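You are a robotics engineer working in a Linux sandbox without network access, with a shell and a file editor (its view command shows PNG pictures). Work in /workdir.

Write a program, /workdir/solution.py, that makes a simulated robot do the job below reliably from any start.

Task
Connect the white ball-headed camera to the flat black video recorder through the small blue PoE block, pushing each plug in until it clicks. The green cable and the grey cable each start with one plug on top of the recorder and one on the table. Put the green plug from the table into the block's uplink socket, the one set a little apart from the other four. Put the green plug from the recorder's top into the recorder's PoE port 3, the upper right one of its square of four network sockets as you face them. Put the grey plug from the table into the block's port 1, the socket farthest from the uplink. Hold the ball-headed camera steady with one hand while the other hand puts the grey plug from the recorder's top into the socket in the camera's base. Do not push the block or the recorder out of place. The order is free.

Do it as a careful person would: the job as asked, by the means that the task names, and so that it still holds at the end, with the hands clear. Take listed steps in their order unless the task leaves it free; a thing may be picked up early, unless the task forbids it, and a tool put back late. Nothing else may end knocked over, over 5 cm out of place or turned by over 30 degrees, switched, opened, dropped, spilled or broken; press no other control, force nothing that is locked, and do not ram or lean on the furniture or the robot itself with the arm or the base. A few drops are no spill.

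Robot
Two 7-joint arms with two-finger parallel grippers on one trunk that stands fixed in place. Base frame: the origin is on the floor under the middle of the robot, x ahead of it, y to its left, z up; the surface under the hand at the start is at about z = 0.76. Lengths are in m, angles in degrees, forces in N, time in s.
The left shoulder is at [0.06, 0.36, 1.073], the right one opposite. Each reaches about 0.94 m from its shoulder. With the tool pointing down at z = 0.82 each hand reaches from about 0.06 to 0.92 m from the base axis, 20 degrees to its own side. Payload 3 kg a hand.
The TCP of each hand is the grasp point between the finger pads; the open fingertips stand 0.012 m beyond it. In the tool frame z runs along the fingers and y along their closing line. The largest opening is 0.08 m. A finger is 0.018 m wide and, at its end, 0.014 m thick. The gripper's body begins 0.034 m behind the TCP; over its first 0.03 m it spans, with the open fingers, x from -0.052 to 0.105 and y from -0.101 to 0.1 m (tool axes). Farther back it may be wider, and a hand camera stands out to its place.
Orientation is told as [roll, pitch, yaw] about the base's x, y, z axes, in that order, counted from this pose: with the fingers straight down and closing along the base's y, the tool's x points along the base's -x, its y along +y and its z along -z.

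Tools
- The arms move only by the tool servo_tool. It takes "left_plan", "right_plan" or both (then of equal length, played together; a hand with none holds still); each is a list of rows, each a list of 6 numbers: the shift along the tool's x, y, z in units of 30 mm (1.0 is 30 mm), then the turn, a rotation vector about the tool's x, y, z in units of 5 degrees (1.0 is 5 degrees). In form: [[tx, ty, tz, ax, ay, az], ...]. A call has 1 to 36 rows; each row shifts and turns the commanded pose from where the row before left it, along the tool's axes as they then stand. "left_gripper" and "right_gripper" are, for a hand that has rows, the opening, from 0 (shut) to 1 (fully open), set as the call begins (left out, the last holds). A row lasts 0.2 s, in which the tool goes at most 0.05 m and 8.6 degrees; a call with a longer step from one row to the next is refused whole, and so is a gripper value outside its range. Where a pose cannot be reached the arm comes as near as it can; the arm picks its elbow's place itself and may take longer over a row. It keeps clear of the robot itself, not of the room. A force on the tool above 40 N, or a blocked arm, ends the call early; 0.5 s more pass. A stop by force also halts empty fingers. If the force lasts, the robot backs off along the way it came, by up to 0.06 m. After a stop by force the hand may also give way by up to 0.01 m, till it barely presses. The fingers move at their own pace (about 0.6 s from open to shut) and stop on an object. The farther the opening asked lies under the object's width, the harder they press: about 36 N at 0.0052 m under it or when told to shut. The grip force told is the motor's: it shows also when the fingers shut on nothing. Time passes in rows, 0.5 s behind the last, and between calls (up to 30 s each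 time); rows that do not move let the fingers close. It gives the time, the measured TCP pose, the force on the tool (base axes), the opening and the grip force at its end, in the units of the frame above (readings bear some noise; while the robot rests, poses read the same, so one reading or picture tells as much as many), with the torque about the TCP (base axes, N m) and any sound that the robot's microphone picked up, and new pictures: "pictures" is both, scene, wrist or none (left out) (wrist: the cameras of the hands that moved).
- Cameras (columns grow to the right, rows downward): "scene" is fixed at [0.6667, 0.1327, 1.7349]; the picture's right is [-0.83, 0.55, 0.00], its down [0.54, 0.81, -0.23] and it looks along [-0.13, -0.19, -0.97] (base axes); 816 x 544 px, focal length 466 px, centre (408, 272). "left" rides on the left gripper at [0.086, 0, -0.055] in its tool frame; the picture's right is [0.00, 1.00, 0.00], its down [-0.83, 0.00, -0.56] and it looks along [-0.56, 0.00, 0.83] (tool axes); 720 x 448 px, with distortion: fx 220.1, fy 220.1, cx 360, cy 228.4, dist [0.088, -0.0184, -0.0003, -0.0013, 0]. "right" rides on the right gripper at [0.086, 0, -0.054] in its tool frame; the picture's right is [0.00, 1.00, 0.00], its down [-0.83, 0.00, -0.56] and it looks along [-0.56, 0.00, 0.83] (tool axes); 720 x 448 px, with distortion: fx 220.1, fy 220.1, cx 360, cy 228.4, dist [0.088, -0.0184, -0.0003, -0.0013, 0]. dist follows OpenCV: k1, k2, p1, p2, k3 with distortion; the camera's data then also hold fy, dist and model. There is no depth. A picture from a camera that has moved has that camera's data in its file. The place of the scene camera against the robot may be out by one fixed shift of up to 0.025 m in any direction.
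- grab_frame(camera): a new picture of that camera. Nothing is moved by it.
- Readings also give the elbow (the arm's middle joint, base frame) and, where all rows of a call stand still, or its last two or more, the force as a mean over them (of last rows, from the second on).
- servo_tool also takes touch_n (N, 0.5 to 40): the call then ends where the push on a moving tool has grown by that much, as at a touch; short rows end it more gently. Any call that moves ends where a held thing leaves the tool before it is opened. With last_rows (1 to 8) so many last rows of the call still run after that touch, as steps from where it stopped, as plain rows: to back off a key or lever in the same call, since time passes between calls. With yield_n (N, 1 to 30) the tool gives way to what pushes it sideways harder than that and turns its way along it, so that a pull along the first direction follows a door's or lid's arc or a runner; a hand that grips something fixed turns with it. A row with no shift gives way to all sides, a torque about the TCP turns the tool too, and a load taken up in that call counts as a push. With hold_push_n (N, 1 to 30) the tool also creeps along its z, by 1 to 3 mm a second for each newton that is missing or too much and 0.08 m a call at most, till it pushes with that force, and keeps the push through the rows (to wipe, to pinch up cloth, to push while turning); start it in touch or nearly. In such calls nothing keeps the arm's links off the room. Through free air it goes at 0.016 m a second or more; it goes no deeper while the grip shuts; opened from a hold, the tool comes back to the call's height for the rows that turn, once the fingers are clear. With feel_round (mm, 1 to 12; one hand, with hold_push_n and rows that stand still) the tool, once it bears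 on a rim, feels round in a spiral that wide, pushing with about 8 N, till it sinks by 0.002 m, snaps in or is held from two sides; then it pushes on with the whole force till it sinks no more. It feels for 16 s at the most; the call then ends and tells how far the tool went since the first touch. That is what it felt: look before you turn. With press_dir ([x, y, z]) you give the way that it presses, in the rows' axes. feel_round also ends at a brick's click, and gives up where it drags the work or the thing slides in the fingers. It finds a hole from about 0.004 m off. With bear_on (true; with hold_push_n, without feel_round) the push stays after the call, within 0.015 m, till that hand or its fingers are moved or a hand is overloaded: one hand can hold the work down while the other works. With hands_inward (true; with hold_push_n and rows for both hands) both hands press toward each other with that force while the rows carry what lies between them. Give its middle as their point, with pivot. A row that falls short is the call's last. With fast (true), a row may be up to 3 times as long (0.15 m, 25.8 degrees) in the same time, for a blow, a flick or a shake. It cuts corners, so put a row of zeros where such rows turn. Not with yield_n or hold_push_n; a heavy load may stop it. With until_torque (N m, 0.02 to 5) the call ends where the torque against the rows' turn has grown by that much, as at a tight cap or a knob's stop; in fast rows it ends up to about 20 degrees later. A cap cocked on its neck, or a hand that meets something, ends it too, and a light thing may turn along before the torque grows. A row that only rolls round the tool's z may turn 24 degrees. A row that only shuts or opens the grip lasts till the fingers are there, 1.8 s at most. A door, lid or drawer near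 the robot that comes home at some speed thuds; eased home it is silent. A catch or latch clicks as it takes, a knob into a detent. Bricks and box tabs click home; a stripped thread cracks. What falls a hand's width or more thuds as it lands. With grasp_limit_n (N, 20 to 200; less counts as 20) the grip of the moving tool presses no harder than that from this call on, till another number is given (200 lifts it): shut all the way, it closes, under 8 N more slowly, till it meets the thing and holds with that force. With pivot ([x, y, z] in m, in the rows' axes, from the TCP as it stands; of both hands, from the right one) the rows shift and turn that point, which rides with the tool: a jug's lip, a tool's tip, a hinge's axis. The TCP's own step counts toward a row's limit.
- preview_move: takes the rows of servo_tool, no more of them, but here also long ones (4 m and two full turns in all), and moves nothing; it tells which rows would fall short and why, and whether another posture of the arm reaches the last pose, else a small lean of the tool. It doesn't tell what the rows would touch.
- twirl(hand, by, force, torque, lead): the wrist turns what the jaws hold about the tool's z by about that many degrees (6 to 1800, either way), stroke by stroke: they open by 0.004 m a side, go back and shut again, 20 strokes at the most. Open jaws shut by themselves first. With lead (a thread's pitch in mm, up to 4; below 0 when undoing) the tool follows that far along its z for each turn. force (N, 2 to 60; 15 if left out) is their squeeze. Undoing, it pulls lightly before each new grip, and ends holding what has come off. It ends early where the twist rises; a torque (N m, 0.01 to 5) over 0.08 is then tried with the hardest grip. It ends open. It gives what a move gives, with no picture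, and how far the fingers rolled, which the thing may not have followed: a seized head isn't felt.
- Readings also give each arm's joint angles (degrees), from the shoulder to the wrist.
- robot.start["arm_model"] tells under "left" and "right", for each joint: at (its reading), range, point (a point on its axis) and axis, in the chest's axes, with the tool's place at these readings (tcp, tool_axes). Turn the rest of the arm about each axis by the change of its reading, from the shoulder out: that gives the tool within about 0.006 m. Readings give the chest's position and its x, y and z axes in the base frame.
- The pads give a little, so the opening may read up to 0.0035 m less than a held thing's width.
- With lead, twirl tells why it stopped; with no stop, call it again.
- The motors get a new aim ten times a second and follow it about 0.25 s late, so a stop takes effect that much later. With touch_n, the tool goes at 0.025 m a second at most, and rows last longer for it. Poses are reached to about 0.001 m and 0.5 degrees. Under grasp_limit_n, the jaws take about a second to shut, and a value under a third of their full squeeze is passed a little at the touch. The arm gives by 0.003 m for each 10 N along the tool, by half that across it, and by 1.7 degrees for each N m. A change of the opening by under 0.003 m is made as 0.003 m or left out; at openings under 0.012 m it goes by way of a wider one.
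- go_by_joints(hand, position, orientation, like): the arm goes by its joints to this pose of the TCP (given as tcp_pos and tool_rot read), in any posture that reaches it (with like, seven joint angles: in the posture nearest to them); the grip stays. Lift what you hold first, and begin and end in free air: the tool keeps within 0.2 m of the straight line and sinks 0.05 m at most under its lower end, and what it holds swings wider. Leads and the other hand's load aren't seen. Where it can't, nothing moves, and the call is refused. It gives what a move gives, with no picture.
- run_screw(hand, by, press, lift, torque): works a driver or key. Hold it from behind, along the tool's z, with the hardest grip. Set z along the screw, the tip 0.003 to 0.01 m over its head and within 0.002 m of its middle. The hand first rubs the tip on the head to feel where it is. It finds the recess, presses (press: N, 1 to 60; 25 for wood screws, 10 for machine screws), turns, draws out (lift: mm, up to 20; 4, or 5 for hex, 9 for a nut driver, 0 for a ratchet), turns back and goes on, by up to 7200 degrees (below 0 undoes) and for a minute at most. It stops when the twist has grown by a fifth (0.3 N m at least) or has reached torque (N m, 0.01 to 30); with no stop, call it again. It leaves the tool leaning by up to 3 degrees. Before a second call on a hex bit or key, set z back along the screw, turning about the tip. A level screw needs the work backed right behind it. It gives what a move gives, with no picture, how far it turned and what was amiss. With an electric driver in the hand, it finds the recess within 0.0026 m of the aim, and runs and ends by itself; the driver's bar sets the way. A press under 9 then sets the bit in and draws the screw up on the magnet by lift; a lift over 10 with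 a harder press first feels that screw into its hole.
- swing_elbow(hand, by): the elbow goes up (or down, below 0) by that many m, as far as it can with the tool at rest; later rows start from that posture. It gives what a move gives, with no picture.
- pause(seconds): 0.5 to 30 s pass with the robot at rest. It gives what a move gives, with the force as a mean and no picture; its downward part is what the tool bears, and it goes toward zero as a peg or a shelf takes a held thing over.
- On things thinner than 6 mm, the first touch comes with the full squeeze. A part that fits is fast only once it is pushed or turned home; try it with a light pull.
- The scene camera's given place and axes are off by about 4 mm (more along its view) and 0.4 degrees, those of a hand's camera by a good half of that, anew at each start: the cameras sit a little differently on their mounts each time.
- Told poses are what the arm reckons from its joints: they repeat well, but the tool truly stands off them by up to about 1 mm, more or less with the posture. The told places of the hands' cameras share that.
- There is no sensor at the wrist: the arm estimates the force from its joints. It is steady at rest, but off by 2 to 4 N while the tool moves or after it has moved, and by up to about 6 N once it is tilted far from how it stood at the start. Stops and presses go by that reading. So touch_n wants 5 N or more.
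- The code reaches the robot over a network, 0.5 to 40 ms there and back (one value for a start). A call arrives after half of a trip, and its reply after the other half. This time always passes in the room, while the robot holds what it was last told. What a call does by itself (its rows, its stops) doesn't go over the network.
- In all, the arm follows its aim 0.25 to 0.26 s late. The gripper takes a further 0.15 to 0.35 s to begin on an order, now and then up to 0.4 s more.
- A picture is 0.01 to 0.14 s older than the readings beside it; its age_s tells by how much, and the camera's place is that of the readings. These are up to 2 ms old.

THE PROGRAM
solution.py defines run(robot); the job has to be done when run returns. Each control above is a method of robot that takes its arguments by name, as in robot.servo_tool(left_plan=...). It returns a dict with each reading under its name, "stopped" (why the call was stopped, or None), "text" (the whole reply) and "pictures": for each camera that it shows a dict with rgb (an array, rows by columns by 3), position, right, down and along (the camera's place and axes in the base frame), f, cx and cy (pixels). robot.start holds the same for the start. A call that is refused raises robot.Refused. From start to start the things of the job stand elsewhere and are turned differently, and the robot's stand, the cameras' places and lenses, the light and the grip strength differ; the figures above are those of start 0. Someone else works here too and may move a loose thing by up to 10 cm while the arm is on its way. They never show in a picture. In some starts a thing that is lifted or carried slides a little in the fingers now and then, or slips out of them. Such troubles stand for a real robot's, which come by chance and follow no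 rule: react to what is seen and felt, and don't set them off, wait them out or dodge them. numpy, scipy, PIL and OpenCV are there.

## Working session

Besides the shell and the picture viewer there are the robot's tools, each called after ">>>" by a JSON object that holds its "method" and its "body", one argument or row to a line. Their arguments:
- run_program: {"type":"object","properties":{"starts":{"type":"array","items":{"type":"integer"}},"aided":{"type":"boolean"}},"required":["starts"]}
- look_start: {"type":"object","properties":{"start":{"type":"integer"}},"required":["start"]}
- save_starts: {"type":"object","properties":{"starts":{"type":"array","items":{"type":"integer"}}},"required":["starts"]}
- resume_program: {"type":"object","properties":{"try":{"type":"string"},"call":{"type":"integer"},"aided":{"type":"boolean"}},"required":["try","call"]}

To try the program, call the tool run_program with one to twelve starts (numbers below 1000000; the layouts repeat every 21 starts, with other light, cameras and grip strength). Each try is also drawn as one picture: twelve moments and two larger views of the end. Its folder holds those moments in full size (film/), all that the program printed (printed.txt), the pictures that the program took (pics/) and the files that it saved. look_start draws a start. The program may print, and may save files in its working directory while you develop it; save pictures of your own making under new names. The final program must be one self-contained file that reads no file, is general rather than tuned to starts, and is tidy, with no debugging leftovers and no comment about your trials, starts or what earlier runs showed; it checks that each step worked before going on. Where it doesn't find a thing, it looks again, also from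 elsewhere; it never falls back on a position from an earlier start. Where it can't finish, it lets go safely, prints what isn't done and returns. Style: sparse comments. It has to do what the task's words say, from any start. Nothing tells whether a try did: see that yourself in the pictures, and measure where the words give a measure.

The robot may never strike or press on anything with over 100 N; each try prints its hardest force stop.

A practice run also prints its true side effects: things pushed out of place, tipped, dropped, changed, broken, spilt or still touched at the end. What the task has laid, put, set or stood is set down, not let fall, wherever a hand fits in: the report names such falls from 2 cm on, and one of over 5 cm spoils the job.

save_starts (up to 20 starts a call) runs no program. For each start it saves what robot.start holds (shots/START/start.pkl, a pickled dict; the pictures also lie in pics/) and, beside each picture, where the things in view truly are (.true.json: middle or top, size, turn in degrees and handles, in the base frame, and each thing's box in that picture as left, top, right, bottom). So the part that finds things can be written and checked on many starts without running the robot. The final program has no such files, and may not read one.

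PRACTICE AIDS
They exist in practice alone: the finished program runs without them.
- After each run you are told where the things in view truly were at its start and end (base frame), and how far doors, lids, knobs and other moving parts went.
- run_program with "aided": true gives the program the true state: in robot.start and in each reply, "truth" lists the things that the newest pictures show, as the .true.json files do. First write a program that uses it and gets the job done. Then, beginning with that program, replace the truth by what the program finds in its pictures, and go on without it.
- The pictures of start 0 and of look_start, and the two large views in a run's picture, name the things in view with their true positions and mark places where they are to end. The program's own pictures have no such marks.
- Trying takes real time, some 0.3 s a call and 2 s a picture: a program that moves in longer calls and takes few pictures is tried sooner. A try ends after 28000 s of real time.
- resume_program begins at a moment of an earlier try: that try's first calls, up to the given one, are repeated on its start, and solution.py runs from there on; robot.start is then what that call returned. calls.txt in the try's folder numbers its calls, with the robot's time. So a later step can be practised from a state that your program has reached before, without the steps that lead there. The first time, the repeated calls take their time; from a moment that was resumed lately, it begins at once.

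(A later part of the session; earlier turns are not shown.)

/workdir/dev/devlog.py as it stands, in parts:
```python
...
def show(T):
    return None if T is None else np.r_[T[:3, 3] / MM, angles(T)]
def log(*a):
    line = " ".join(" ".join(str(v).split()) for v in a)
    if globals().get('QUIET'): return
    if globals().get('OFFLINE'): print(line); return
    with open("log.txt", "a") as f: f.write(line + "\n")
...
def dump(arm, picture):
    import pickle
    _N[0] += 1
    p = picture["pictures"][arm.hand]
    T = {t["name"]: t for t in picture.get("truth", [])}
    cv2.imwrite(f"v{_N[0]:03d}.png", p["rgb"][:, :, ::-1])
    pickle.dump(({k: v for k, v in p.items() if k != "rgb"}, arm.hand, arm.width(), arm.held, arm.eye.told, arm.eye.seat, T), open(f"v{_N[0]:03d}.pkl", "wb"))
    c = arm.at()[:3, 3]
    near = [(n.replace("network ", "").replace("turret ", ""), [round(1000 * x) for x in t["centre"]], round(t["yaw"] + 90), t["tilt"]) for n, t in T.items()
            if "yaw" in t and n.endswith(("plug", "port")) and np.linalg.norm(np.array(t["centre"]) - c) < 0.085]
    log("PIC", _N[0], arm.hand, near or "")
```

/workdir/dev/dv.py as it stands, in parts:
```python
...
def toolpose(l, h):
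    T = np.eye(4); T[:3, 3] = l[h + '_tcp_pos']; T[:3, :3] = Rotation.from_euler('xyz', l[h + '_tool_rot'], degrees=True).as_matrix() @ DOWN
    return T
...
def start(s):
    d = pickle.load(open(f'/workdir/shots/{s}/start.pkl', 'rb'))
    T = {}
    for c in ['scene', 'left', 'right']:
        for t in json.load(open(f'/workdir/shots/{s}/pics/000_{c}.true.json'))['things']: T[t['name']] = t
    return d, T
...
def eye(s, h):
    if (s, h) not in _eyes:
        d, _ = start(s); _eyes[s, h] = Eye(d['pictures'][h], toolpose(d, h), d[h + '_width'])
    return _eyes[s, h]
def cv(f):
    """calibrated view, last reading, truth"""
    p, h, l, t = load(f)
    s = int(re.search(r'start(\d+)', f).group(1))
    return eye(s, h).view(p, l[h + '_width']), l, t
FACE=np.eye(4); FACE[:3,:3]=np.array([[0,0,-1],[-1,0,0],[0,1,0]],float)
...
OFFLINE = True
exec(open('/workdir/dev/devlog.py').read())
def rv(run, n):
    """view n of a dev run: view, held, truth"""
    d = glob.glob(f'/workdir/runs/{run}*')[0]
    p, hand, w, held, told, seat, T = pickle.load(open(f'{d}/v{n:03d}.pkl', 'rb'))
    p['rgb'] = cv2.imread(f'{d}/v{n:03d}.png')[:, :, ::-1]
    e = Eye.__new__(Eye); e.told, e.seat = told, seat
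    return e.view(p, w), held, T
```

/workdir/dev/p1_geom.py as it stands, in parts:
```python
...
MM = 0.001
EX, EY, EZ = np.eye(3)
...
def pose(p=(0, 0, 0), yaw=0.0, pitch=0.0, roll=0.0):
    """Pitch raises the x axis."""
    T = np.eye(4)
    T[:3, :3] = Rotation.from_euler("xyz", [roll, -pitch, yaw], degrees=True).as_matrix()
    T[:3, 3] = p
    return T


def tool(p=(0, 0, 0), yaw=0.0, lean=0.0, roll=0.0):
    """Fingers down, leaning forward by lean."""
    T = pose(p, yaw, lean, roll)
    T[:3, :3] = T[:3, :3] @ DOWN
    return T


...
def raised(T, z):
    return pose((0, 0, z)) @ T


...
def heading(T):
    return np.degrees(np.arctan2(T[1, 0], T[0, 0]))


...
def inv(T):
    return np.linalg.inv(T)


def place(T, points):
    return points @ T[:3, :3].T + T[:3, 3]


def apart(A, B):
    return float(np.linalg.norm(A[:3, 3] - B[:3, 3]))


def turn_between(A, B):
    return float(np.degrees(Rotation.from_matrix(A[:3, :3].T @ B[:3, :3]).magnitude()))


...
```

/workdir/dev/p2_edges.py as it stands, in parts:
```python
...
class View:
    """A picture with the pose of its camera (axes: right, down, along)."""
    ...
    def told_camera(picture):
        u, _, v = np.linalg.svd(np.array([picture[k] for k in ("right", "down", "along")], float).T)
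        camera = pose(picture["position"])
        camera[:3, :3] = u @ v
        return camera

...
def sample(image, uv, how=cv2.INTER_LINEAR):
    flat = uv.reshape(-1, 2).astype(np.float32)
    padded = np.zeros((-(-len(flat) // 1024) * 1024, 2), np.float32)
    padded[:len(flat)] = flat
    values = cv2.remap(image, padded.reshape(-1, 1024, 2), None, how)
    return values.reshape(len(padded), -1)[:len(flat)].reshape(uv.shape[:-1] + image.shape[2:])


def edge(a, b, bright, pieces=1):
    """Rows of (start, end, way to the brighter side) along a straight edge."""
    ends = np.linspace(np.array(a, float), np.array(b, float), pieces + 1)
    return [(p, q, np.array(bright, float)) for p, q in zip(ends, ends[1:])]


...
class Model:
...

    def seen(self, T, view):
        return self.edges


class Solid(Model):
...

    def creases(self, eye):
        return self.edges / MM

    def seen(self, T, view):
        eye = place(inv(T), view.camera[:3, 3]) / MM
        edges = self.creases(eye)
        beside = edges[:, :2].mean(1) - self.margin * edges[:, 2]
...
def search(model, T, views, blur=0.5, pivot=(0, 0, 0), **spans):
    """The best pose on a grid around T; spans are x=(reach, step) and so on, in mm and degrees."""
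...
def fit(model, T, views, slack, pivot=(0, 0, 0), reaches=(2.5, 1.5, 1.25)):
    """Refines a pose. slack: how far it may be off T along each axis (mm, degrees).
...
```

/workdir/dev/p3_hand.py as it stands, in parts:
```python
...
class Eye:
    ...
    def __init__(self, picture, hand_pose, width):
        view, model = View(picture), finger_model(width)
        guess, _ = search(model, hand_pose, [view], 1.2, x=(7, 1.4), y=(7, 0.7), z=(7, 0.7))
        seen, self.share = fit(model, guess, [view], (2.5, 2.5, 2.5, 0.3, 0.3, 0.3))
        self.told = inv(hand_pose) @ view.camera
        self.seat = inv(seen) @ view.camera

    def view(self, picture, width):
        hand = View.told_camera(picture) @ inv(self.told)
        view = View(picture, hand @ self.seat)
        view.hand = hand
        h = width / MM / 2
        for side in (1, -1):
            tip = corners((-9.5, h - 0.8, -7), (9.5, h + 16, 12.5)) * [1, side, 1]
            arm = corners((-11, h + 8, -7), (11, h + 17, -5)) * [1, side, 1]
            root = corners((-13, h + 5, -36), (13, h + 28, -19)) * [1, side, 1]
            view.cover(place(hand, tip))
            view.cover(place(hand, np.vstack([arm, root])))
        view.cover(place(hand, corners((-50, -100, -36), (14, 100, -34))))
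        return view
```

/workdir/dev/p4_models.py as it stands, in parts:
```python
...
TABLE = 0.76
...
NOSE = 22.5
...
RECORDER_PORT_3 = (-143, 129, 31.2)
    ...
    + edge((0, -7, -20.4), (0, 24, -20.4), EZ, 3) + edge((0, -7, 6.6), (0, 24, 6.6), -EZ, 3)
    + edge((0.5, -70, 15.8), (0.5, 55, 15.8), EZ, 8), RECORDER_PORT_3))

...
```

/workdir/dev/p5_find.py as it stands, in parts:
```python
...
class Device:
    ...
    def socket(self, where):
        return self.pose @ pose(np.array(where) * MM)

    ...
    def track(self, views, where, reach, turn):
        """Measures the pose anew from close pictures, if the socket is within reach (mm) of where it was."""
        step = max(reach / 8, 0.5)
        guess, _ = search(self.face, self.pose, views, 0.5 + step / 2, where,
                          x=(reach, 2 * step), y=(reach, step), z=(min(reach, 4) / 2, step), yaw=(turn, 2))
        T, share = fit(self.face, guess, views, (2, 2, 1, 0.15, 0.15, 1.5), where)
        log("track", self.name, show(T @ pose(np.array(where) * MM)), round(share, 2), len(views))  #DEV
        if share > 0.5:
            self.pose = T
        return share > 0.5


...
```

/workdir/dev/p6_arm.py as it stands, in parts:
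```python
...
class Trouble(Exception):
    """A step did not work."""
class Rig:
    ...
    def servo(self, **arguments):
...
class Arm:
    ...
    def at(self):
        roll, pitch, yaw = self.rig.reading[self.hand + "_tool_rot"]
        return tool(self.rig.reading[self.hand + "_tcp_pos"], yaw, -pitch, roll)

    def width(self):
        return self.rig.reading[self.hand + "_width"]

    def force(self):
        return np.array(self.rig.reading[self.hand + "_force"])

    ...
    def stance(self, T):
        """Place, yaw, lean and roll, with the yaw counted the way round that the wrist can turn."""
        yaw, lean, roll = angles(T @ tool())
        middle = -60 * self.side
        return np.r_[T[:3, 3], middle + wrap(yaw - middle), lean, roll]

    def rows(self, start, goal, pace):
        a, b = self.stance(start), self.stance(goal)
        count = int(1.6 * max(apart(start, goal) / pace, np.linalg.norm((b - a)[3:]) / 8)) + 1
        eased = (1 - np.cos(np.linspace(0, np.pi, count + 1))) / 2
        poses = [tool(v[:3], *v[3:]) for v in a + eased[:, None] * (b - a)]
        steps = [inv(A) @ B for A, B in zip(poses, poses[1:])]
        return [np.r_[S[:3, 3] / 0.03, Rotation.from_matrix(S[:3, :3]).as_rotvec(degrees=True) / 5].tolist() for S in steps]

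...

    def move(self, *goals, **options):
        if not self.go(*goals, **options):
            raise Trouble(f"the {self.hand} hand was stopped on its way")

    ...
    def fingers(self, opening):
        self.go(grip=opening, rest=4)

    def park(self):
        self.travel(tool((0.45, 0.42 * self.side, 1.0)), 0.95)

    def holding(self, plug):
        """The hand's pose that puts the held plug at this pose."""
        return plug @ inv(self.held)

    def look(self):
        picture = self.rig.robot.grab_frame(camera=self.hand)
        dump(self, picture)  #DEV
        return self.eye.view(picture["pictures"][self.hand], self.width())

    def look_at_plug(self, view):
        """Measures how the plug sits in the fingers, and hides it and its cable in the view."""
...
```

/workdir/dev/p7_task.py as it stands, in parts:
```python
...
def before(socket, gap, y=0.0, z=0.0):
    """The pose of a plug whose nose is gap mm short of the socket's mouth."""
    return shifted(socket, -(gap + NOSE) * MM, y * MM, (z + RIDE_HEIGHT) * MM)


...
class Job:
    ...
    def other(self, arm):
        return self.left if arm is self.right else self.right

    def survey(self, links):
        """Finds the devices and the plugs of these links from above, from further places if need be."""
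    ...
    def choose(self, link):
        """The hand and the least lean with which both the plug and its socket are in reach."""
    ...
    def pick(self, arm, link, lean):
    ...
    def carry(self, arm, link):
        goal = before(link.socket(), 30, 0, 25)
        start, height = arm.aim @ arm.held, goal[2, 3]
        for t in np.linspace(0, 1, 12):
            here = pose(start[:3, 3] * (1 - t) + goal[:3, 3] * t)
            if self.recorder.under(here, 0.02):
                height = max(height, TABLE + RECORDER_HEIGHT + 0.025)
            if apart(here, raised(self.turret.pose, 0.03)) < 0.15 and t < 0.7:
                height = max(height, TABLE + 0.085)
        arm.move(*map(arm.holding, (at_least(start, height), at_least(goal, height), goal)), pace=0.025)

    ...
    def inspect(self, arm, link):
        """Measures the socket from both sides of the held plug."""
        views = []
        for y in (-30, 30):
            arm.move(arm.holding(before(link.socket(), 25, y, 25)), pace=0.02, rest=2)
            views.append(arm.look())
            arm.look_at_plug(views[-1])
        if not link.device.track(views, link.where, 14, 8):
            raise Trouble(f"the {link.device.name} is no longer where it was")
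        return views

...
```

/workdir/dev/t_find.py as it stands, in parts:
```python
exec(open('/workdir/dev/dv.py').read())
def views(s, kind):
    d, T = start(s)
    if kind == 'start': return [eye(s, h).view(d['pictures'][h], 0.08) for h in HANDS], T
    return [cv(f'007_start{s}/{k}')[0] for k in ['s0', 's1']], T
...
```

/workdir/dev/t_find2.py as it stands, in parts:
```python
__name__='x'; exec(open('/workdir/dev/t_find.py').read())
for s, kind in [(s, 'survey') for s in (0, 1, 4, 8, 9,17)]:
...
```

View /workdir/view/a.png

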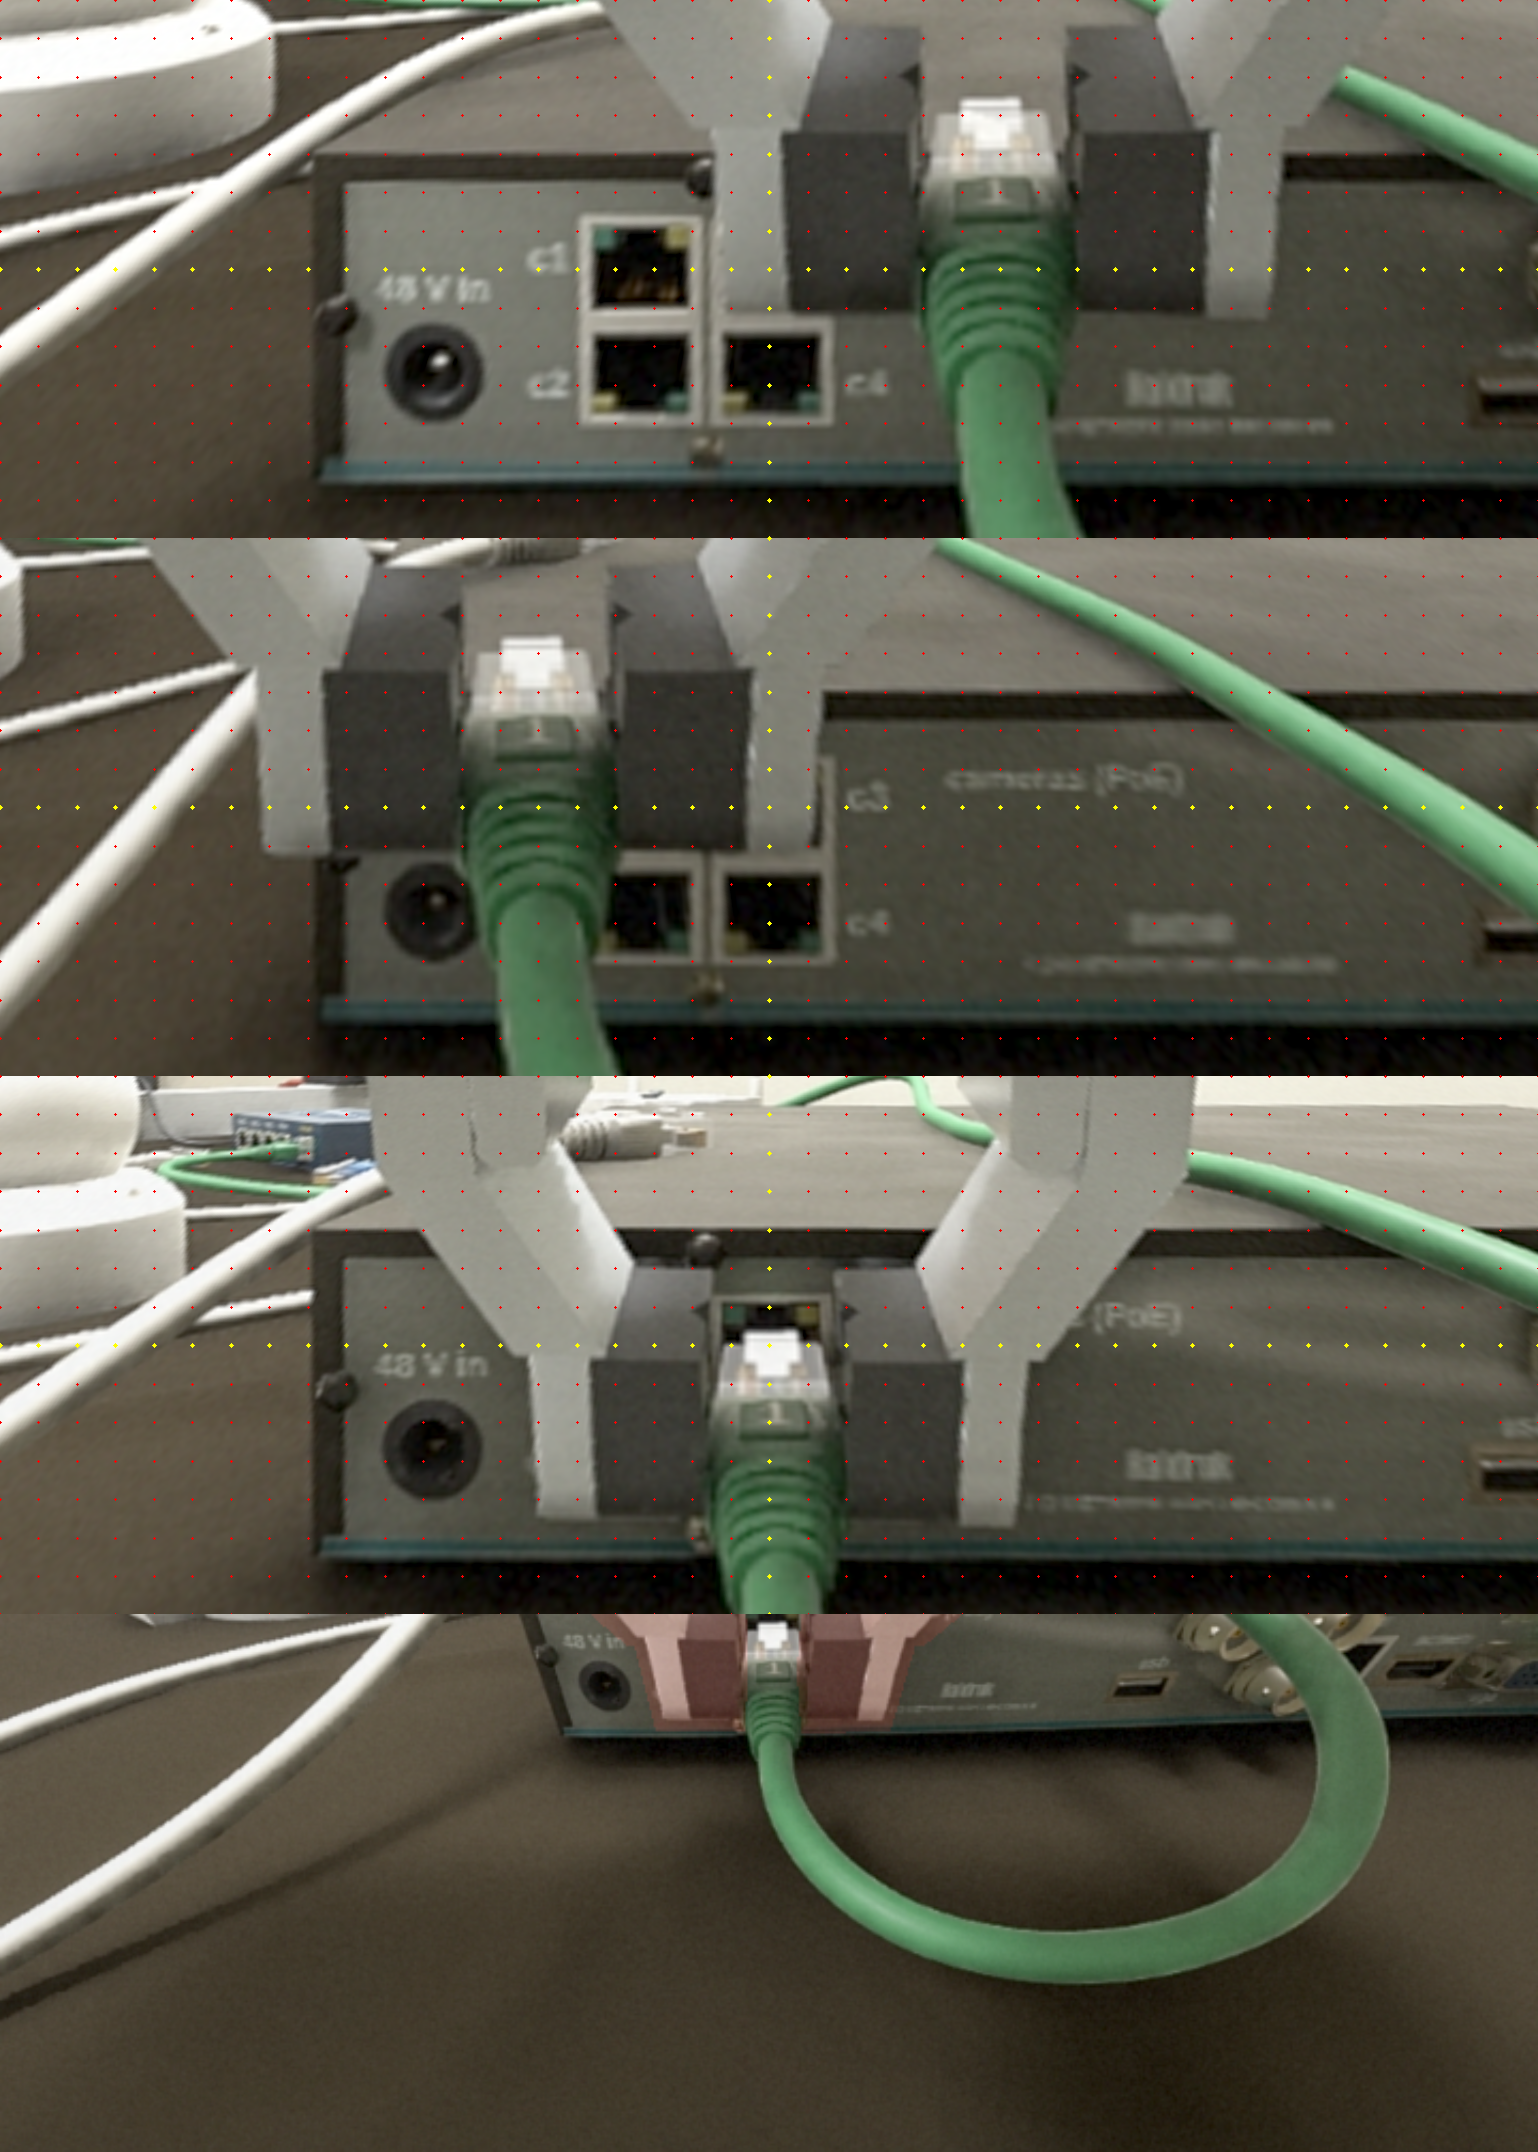

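```bash
cd /workdir; python3 - <<'EOF'
import re
def sub(f, a, b):
    s = open(f).read(); assert a in s, (f, a); open(f, 'w').write(s.replace(a, b))
f = 'dev/p2_edges.py'
sub(f, "np.zeros((-(-len(flat) // 1024) * 1024, 2), np.float32)", "np.zeros(((len(flat) // 1024 + 1) * 1024, 2), np.float32)")
f = 'dev/p3_hand.py'
sub(f, """        seen, self.share = fit(model, guess, [view], (2.5, 2.5, 2.5, 0.3, 0.3, 0.3))
        self.told = inv(hand_pose) @ view.camera
""", """        seen, _ = fit(model, guess, [view], (2.5, 2.5, 2.5, 0.3, 0.3, 0.3))
""")
sub(f, """    def view(self, picture, width):
        hand = View.told_camera(picture) @ inv(self.told)
""", """    def view(self, picture, hand, width):
""")
f = 'dev/devlog.py'
sub(f, "arm.eye.told,", "arm.at(),")
f = 'dev/dv.py'
sub(f, "e.told, e.seat = told, seat\n    return e.view(p, w), held, T", "e.seat = seat\n    return e.view(p, View.told_camera(p) @ inv(told) if run < '012' else told, w), held, T")
sub(f, "return eye(s, h).view(p, l[h + '_width']), l, t", "d, _ = start(s); told = inv(toolpose(d, h)) @ View.told_camera(d['pictures'][h])\n    return eye(s, h).view(p, View.told_camera(p) @ inv(told), l[h + '_width']), l, t")
sub('dev/t_find.py', "view(d['pictures'][h], 0.08)", "view(d['pictures'][h], toolpose(d, h), 0.08)")
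f = 'dev/p4_models.py'
sub(f, "edge((0.5, -70, 15.8), (0.5, 55, 15.8), EZ, 8), RECORDER_PORT_3))", "edge((0, -70, 15), (0, 55, 15), EZ, 8) + edge((0, -70, -27.7), (0, 55, -27.7), EZ, 8)\n    + edge((0, 55, -23), (0, 55, 10), -EY, 3), RECORDER_PORT_3))")
sub(f, """    def seen(self, T, view):
        return np.concatenate([super().seen(T, view), self.marks])
""", """    def creases(self, eye):
        return self.edges / MM

    def seen(self, T, view):
        return np.concatenate([super().seen(T, view), self.marks])
""")
f = 'dev/p6_arm.py'
s = open(f).read()
a, b = s.index("    def rows(self, start"), s.index("    def move(self")
s = s[:a] + '''    def between(self, start, goal, pace):
        a, b = self.stance(start), self.stance(goal)
        count = int(1.6 * max(apart(start, goal) / pace, np.linalg.norm((b - a)[3:]) / 8)) + 1
        eased = (1 - np.cos(np.linspace(0, np.pi, count + 1)[1:])) / 2
        return [tool(v[:3], *v[3:]) for v in a + eased[:, None] * (b - a)]

    def row(self, goal):
        """The servo counts in tenths of a millimetre, so the aim is kept in such steps too."""
        step = inv(self.aim) @ goal
        shift, turn = step[:3, 3].round(4), Rotation.from_matrix(step[:3, :3]).as_rotvec(degrees=True).round(1)
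        step[:3, 3], step[:3, :3] = shift, Rotation.from_rotvec(turn, degrees=True).as_matrix()
        self.aim = self.aim @ step
        return np.r_[shift / 0.03, turn / 5].tolist()

    def go(self, *goals, pace=0.045, grip=None, rest=0, **options):
        """Moves through the poses and tells whether the hand arrived."""
        path = (self.aim,) + goals
        rows = [self.row(T) for A, B in zip(path, path[1:]) for T in self.between(A, B, pace)] + [[0.0] * 6] * rest
        if grip is not None:
            options[self.hand + "_gripper"] = grip
        ran = all(self.rig.servo(**{self.hand + "_plan": rows[i:i + 36]}, **options) for i in range(0, len(rows), 36))
        arrived = ran and apart(self.at(), self.aim) < 0.008 and turn_between(self.at(), self.aim) < 3
        log("go", self.hand, self.rig.reading["t"], self.stance(path[-1]) * [1e3, 1e3, 1e3, 1, 1, 1], "err", (self.at() - path[-1])[:3, 3] / MM, round(turn_between(self.at(), self.aim), 1), "F", self.force(), self.width(), self.rig.reading["stopped"] or "", self.rig.reading.get("heard", ""), "" if arrived else "SHORT", [l for l in self.rig.reading["text"].splitlines() if not l.startswith(("t:", "left", "right", "chest", "heard"))] or "")  #DEV
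        if not arrived:
            self.aim = self.at()
        if self.held is not None and self.width() < 0.009:
            self.held = None
            raise Trouble("the plug slipped out of the fingers")
        return arrived

''' + s[b:]
s = s.replace('''picture["pictures"][self.hand], self.width())''', '''picture["pictures"][self.hand], self.at(), self.width())''')
open(f, 'w').write(s)
f = 'dev/p5_find.py'
sub(f, """        guess, _ = search(self.face, self.pose, views, 0.5 + step / 2, where,
                          x=(reach, 2 * step), y=(reach, step), z=(min(reach, 4) / 2, step), yaw=(turn, 2))
        T, share = fit(self.face, guess, views, (2, 2, 1, 0.15, 0.15, 1.5), where)
""", """        guess = pose((*self.pose[:2, 3], TABLE), heading(self.pose))
        guess, _ = search(self.face, guess, views, 0.5 + step / 2, where,
                          x=(reach, 2 * step), y=(reach, step), z=(2, step), yaw=(turn, 2))
        T, share = fit(self.face, guess, views, (2, 2, 1, 0.15, 0.15, 1.5), where)
""")
f = 'dev/p7_task.py'
sub(f, """        for y in (-30, 30):
            arm.move(arm.holding(before(link.socket(), 25, y, 25)), pace=0.02, rest=2)""", """        for y in (-25, 25):
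            arm.move(arm.holding(before(link.socket(), 22, y, 38)), pace=0.02, rest=2)""")
sub(f, "before(link.socket(), 30, 0, 25)", "before(link.socket(), 30, 0, 38)")
EOF
cat > dev/x2.py <<'EOF'
def nose(arm, socket):
    return place(inv(socket) @ arm.at() @ arm.held, NOSE * MM * EX) / MM

def follow(link, view):
    d = link.device
    g, _ = search(d.face, d.pose, [view], 0.5, link.where, x=(5, 1), y=(2, 0.5), yaw=(3, 1))
    T, share = fit(d.face, g, [view], (2, 1, 0.15, 0, 0, 1.5), link.where)
    return T, share

def run(robot):
    global QUIET
    job = Job(robot); rng = np.random.default_rng(int(robot.start['left_tcp_pos'][0] * 1e4))
    job.survey(job.links)
    for link in job.links[2], job.links[0], job.links[1]:
        arm, lean = job.choose(link); job.other(arm).park()
        job.pick(arm, link, lean); job.carry(arm, link)
        def prepare():
            views = job.inspect(arm, link)
            arm.move(arm.holding(before(link.socket(), 14)), pace=0.01, rest=2)
            views.append(arm.look()); arm.look_at_plug(views[-1]); link.device.track(views, link.where, 2, 0)
        prepare()
        S = link.socket()
        if link.device is job.recorder:
            for k in range(44):
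                y, z = (rng.uniform(-1.5, 1.5), rng.uniform(-.3, .3)) if k % 2 else (rng.uniform(-.2, .2), rng.uniform(-2, 2))
                tilt = pose(pitch=rng.uniform(-1, 1))
                QUIET = True
                arm.go(arm.holding(before(S, 1.5, y, z)) @ tilt, pace=0.01, rest=1); a = nose(arm, S); f0 = arm.force()
                arm.go(arm.holding(before(S, -3, y, z)) @ tilt, pace=0.01, rest=1); b = nose(arm, S); f = S[:3, :3].T @ (arm.force() - f0)
                QUIET = False
                log('PROBE', a, b, f)
                if k % 11 == 10:
                    arm.go(arm.holding(before(S, 5)), pace=0.01, rest=2); v = arm.look(); arm.look_at_plug(v)
                    log('follow', show(inv(S) @ follow(link, v)[0] @ pose(np.array(link.where) * MM)))
                else:
                    QUIET = True; arm.go(arm.holding(before(S, 1.5, y, z)) @ tilt, pace=0.01); QUIET = False
            prepare(); S = link.socket()
        for attempt in range(4):
            trim = np.zeros(2)
            for k in range(8):
                arm.go(arm.holding(before(S, (2.4, 1.7, 1.0)[k % 3], *trim)), pace=0.01, rest=1); a = nose(arm, S)
                log('steer', a)
                if abs(a[1]) < 0.25: break
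                trim[0] -= 0.4 * a[1]
            c = job.rig.clicks
            for depth in (3, 5, 7, 9, 11, 12, 13, 14, 15, 16):
                arm.go(arm.holding(before(S, -depth, *trim)), pace=0.01, rest=1)
                v = arm.look(); T, share = follow(link, v); link.device.pose = T
                log('DEPTH', depth, nose(arm, S), 'moved', show(inv(S) @ link.socket()), round(share, 2), 'F', S[:3, :3].T @ arm.force(), job.rig.clicks - c)
                if job.rig.clicks > c or nose(arm, link.socket())[0] < depth - 4: break
            if job.rig.clicks > c: break
            arm.go(arm.holding(before(S, 15)), pace=0.005); prepare(); S = link.socket()
        arm.held = None; arm.fingers(0.3); arm.go(raised(arm.aim, 0.05), pace=0.02, rest=2); arm.look()
EOF
python3 dev/build.py x2.py
```

```text
987 lines
```

>>> {"method": "run_program", "body": {
  "starts": [14,17,0,8]
}}

```text
start 14: the program ran to its end; ended at 323 s after 354 calls; force stops 0; side effects: none; picture: runs/012_start14/film.png
truly, at the start (base frame, m): second green network plug middle [0.72, 0.18, 0.765], turned -90.0 degrees; poe block uplink port middle [0.843, 0.209, 0.774], turned -90.0 degrees; first green network plug middle [0.692, -0.306, 0.813], turned -55.0 degrees; second grey network plug middle [0.69, 0.29, 0.765], turned -90.0 degrees; first poe block port middle [0.843, 0.299, 0.774], turned -90.0 degrees; turret camera middle [0.61, 0.02, 0.776], turned -90.0 degrees; first grey network plug middle [0.67, -0.18, 0.812], turned -90.0 degrees; turret camera network port middle [0.566, 0.02, 0.771], turned -90.0 degrees; recorder poe adapter lead middle [0.541, 0.367, 0.765]; first grey network plug latch middle [0.683, -0.18, 0.816], turned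 to -0.0 degrees (shut 0.0, open 8.0); camera adapter lead middle [0.59, 0.373, 0.771]; first green network plug latch middle [0.702, -0.298, 0.818], turned to -0.0 degrees (shut 0.0, open 8.0); turret camera head middle [0.617, 0.02, 0.817], turned to -0.0 degrees (shut 0.0, open 60.0); recorder poe power plug middle [0.5, 0.41, 0.765], turned 180.0 degrees; second grey network plug latch middle [0.704, 0.29, 0.77], turned to -0.0 degrees (shut 0.0, open 8.0); camera power plug middle [0.67, 0.39, 0.765], turned 180.0 degrees
truly, at the end (base frame, m): second green network plug middle [0.788, 0.214, 0.765], turned -97.0 degrees; poe block uplink port middle [0.837, 0.211, 0.774], turned -95.0 degrees; first green network plug middle [0.61, -0.254, 0.79], turned -55.0 degrees; third poe port middle [0.625, -0.244, 0.791], turned -55.0 degrees; second grey network plug middle [0.827, 0.302, 0.773], turned -95.0 degrees; first poe block port middle [0.844, 0.3, 0.774], turned -95.0 degrees; turret camera middle [0.61, 0.02, 0.776], turned -90.0 degrees; first grey network plug middle [0.67, -0.18, 0.812], turned -90.0 degrees; turret camera network port middle [0.566, 0.02, 0.771], turned -90.0 degrees; second grey network plug latch middle [0.84, 0.301, 0.778], turned to -0.0 degrees (shut 0.0, open 8.0); standalone poe block middle [0.872, 0.252, 0.775], turned -95.0 degrees; poe block power plug middle [0.894, 0.323, 0.776], turned 175.0 degrees; second green network plug latch middle [0.801, 0.213, 0.771], turned to -0.0 degrees (shut 0.0, open 8.0); first blue network plug latch middle [0.811, 0.15, 0.77], turned to -0.0 degrees (shut 0.0, open 8.0); first blue network plug middle [0.825, 0.15, 0.765], turned 90.0 degrees; poe block adapter lead middle [0.929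, 0.422, 0.769]
truly, parts that move: first grey network plug latch turns from 0 (shut) to 8 (open) degrees: -0 at the start, -0 to -0 on the way, -0 at the end; first green network plug latch turns from 0 (shut) to 8 (open) degrees: -0 at the start, -0 to 4.9 on the way, -0 at the end; turret camera head turns from 0 (shut) to 60 (open) degrees: -0 at the start, -0 to -0 on the way, -0 at the end; second grey network plug latch turns from 0 (shut) to 8 (open) degrees: -0 at the start, -0 to 1.9 on the way, -0 at the end; second green network plug latch turns from 0 (shut) to 8 (open) degrees: -0 at the start, -0 to 2.5 on the way, -0 at the end; first blue network plug latch turns from 0 (shut) to 8 (open) degrees: -0 at the start, -0 to -0 on the way, -0 at the end; first left outlet switch turns from -12 (shut) to 12 (open) degrees: 12 at the start, 12 to 12 on the way, 12 at the end; recorder power switch turns from -12 (shut) to 12 (open) degrees: -12 at the start, -12 to -12 on the way, -12 at the end

start 17: the program ran to its end; ended at 242 s after 264 calls; force stops 0; side effects: none; picture: runs/012_start17/film.png
truly, at the start (base frame, m): second green network plug middle [0.72, 0.18, 0.765], turned -90.0 degrees; poe block uplink port middle [0.843, 0.209, 0.774], turned -90.0 degrees; first green network plug middle [0.692, -0.306, 0.813], turned -55.0 degrees; third poe port middle [0.625, -0.244, 0.791], turned -55.0 degrees; second grey network plug middle [0.69, 0.29, 0.765], turned -90.0 degrees; first poe block port middle [0.843, 0.299, 0.774], turned -90.0 degrees; turret camera middle [0.61, 0.02, 0.776], turned -90.0 degrees; first grey network plug middle [0.67, -0.18, 0.812], turned -90.0 degrees; turret camera network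 port middle [0.566, 0.02, 0.771], turned -90.0 degrees; first green network plug latch middle [0.702, -0.298, 0.818], turned to -0.0 degrees (shut 0.0, open 8.0); first grey network plug latch middle [0.683, -0.18, 0.816], turned to -0.0 degrees (shut 0.0, open 8.0); green network cable middle [0.759, -0.128, 0.79]; alarm input terminal block middle [0.743, -0.443, 0.791], turned -55.0 degrees; video recorder middle [0.804, -0.276, 0.783], turned -55.0 degrees; recorder poe adapter lead middle [0.541, 0.367, 0.765]; alarm output terminal block middle [0.743, -0.443, 0.777], turned -55.0 degrees
truly, at the end (base frame, m): second green network plug middle [0.828, 0.208, 0.773], turned -90.0 degrees; poe block uplink port middle [0.846, 0.208, 0.774], turned -90.0 degrees; first green network plug middle [0.61, -0.254, 0.79], turned -55.0 degrees; third poe port middle [0.625, -0.244, 0.791], turned -55.0 degrees; second grey network plug middle [0.829, 0.298, 0.773], turned -90.0 degrees; first poe block port middle [0.847, 0.298, 0.774], turned -90.0 degrees; turret camera middle [0.61, 0.02, 0.776], turned -90.0 degrees; first grey network plug middle [0.67, -0.18, 0.812], turned -90.0 degrees; turret camera network port middle [0.566, 0.02, 0.771], turned -90.0 degrees; second grey network plug latch middle [0.842, 0.298, 0.778], turned to -0.0 degrees (shut 0.0, open 8.0); standalone poe block middle [0.878, 0.251, 0.775], turned -90.0 degrees; poe block power plug middle [0.894, 0.324, 0.776], turned 180.0 degrees; second green network plug latch middle [0.842, 0.208, 0.778], turned to -0.0 degrees (shut 0.0, open 8.0); first blue network plug latch middle [0.811, 0.15, 0.77], turned to -0.0 degrees (shut 0.0, open 8.0); first blue network plug middle [0.825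, 0.15, 0.765], turned 90.0 degrees; poe block adapter lead middle [0.927, 0.422, 0.769]
truly, parts that move: first green network plug latch turns from 0 (shut) to 8 (open) degrees: -0 at the start, -0 to 4.5 on the way, -0 at the end; first grey network plug latch turns from 0 (shut) to 8 (open) degrees: -0 at the start, -0 to -0 on the way, -0 at the end; second green network plug latch turns from 0 (shut) to 8 (open) degrees: -0 at the start, -0 to 1.9 on the way, -0 at the end; second grey network plug latch turns from 0 (shut) to 8 (open) degrees: -0 at the start, -0 to 3.3 on the way, -0 at the end; turret camera head turns from 0 (shut) to 60 (open) degrees: -0 at the start, -0 to -0 on the way, -0 at the end; first left outlet switch turns from -12 (shut) to 12 (open) degrees: 12 at the start, 12 to 12 on the way, 12 at the end; recorder power switch turns from -12 (shut) to 12 (open) degrees: -12 at the start, -12 to -12 on the way, -12 at the end; first blue network plug latch turns from 0 (shut) to 8 (open) degrees: -0 at the start, -0 to -0 on the way, -0 at the end

start 0: the program crashed; ended at 173 s after 187 calls; force stops 0; side effects: recorder was pushed out of place; green plug a is still touched; picture: runs/012_start0/film.png
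truly, at the start (base frame, m): second green network plug middle [0.72, 0.13, 0.765], turned -90.0 degrees; poe block uplink port middle [0.843, 0.159, 0.774], turned -90.0 degrees; first green network plug middle [0.692, -0.356, 0.813], turned -55.0 degrees; third poe port middle [0.625, -0.294, 0.791], turned -55.0 degrees; second grey network plug middle [0.69, 0.24, 0.765], turned -90.0 degrees; first poe block port middle [0.843, 0.249, 0.774], turned -90.0 degrees; turret camera middle [0.616, -0.022, 0.776], turned -85.0 degrees; first grey network plug middle [0.67, -0.23, 0.812], turned -90.0 degrees; turret camera network port middle [0.572, -0.025, 0.771], turned -85.0 degrees; first grey network plug latch middle [0.684, -0.23, 0.816], turned to -0.0 degrees (shut 0.0, open 8.0); first green network plug latch middle [0.702, -0.348, 0.819], turned to -0.0 degrees (shut 0.0, open 8.0); grey network cable middle [0.56, -0.193, 0.772]; camera adapter lead middle [0.584, 0.321, 0.771]; recorder poe adapter lead middle [0.541, 0.318, 0.765]; green network cable middle [0.762, -0.18, 0.789]; recorder poe adapter middle [0.58, 0.474, 0.809], turned -90.0 degrees
truly, at the end (base frame, m): second green network plug middle [0.72, 0.131, 0.765], turned -89.0 degrees; poe block uplink port middle [0.843, 0.159, 0.774], turned -90.0 degrees; first green network plug middle [0.573, -0.309, 0.82], turned -55.0 degrees; third poe port middle [0.587, -0.298, 0.819], turned -55.0 degrees; second grey network plug middle [0.69, 0.24, 0.765], turned -90.0 degrees; first poe block port middle [0.843, 0.249, 0.774], turned -90.0 degrees; turret camera middle [0.616, -0.022, 0.776], turned -85.0 degrees; first grey network plug middle [0.625, -0.208, 0.833], turned -73.0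 degrees; turret camera network port middle [0.572, -0.025, 0.771], turned -85.0 degrees; first green network plug latch middle [0.584, -0.301, 0.824], turned to -0.0 degrees (shut 0.0, open 8.0); first grey network plug latch middle [0.638, -0.204, 0.834], turned to -0.0 degrees (shut 0.0, open 8.0); grey network cable middle [0.552, -0.193, 0.776]; green network cable middle [0.708, -0.17, 0.798]; video recorder middle [0.764, -0.332, 0.797], turned -55.0 degrees; first left outlet switch middle [0.536, 0.49, 0.801], turned to 12.0 degrees (shut -12.0, open 12.0); alarm input terminal block middle [0.705, -0.497, 0.821], turned -55.0 degrees
truly, parts that move: first grey network plug latch turns from 0 (shut) to 8 (open) degrees: -0 at the start, -0 to -0 on the way, -0 at the end; first green network plug latch turns from 0 (shut) to 8 (open) degrees: -0 at the start, -0 to 1.5 on the way, -0 at the end; second grey network plug latch turns from 0 (shut) to 8 (open) degrees: -0 at the start, -0 to -0 on the way, -0 at the end; second green network plug latch turns from 0 (shut) to 8 (open) degrees: -0 at the start, -0 to -0 on the way, -0 at the end; turret camera head turns from 0 (shut) to 60 (open) degrees: -0 at the start, -0 to -0 on the way, -0 at the end; first left outlet switch turns from -12 (shut) to 12 (open) degrees: 12 at the start, 12 to 12 on the way, 12 at the end; recorder power switch turns from -12 (shut) to 12 (open) degrees: -12 at the start, -12 to -12 on the way, -12 at the end
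Traceback (most recent call last):
  File "solution.py", line 986, in run
    arm.go(arm.holding(before(S, 15)), pace=0.005); prepare(); S = link.socket()
                                                    ~~~~~~~^^
  File "solution.py", line 952, in prepare
    views = job.inspect(arm, link)
  File "solution.py", line 867, in inspect
    raise Trouble(f"the {link.device.name} is no longer where it was")
<run_path>.Trouble: the recorder is no longer where it was

start 8: the program ran to its end; ended at 319 s after 361 calls; force stops 0; side effects: none; picture: runs/012_start8/film.png
truly, at the start (base frame, m): second green network plug middle [0.72, 0.13, 0.765], turned -90.0 degrees; poe block uplink port middle [0.843, 0.159, 0.774], turned -90.0 degrees; first green network plug middle [0.692, -0.356, 0.813], turned -55.0 degrees; third poe port middle [0.625, -0.294, 0.791], turned -55.0 degrees; second grey network plug middle [0.69, 0.24, 0.765], turned -90.0 degrees; first poe block port middle [0.843, 0.249, 0.774], turned -90.0 degrees; turret camera middle [0.625, -0.01, 0.776], turned -163.0 degrees; first grey network plug middle [0.67, -0.23, 0.812], turned -90.0 degrees; turret camera network port middle [0.612, 0.033, 0.771], turned -163.0 degrees; first grey network plug latch middle [0.683, -0.23, 0.816], turned to -0.0 degrees (shut 0.0, open 8.0); first green network plug latch middle [0.702, -0.348, 0.819], turned to -0.0 degrees (shut 0.0, open 8.0); grey network cable middle [0.556, -0.192, 0.769]; camera adapter lead middle [0.582, 0.327, 0.771]; second grey network plug latch middle [0.704, 0.24, 0.77], turned to -0.0 degrees (shut 0.0, open 8.0); camera power plug middle [0.67, 0.34, 0.765], turned 180.0 degrees; green network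 cable middle [0.762, -0.181, 0.789]
truly, at the end (base frame, m): second green network plug middle [0.828, 0.16, 0.773], turned -90.0 degrees; poe block uplink port middle [0.846, 0.16, 0.774], turned -90.0 degrees; first green network plug middle [0.61, -0.304, 0.79], turned -55.0 degrees; third poe port middle [0.625, -0.294, 0.791], turned -55.0 degrees; second grey network plug middle [0.827, 0.25, 0.773], turned -90.0 degrees; first poe block port middle [0.845, 0.25, 0.774], turned -90.0 degrees; turret camera middle [0.625, -0.01, 0.776], turned -163.0 degrees; first grey network plug middle [0.67, -0.23, 0.812], turned -90.0 degrees; second grey network plug latch middle [0.841, 0.25, 0.778], turned to -0.0 degrees (shut 0.0, open 8.0); standalone poe block middle [0.877, 0.204, 0.775], turned -90.0 degrees; poe block power plug middle [0.892, 0.277, 0.776], turned -180.0 degrees; second green network plug latch middle [0.841, 0.16, 0.778], turned to -0.0 degrees (shut 0.0, open 8.0); first blue network plug latch middle [0.811, 0.1, 0.77], turned to -0.0 degrees (shut 0.0, open 8.0); first blue network plug middle [0.825, 0.1, 0.765], turned 90.0 degrees; poe block adapter lead middle [0.926, 0.373, 0.769]; camera power plug middle [0.67, 0.34, 0.765], turned 180.0 degrees
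truly, parts that move: first grey network plug latch turns from 0 (shut) to 8 (open) degrees: -0 at the start, -0 to -0 on the way, -0 at the end; first green network plug latch turns from 0 (shut) to 8 (open) degrees: -0 at the start, -0 to 4.2 on the way, -0 at the end; second grey network plug latch turns from 0 (shut) to 8 (open) degrees: -0 at the start, -0 to 2.3 on the way, -0 at the end; second green network plug latch turns from 0 (shut) to 8 (open) degrees: -0 at the start, -0 to 3.1 on the way, -0 at the end; turret camera head turns from 0 (shut) to 60 (open) degrees: -0 at the start, -0 to -0 on the way, -0 at the end; first left outlet switch turns from -12 (shut) to 12 (open) degrees: 12 at the start, 12 to 12 on the way, 12 at the end; recorder power switch turns from -12 (shut) to 12 (open) degrees: -12 at the start, -12 to -12 on the way, -12 at the end; second left outlet switch turns from -12 (shut) to 12 (open) degrees: 12 at the start, 12 to 12 on the way, 12 at the end
```

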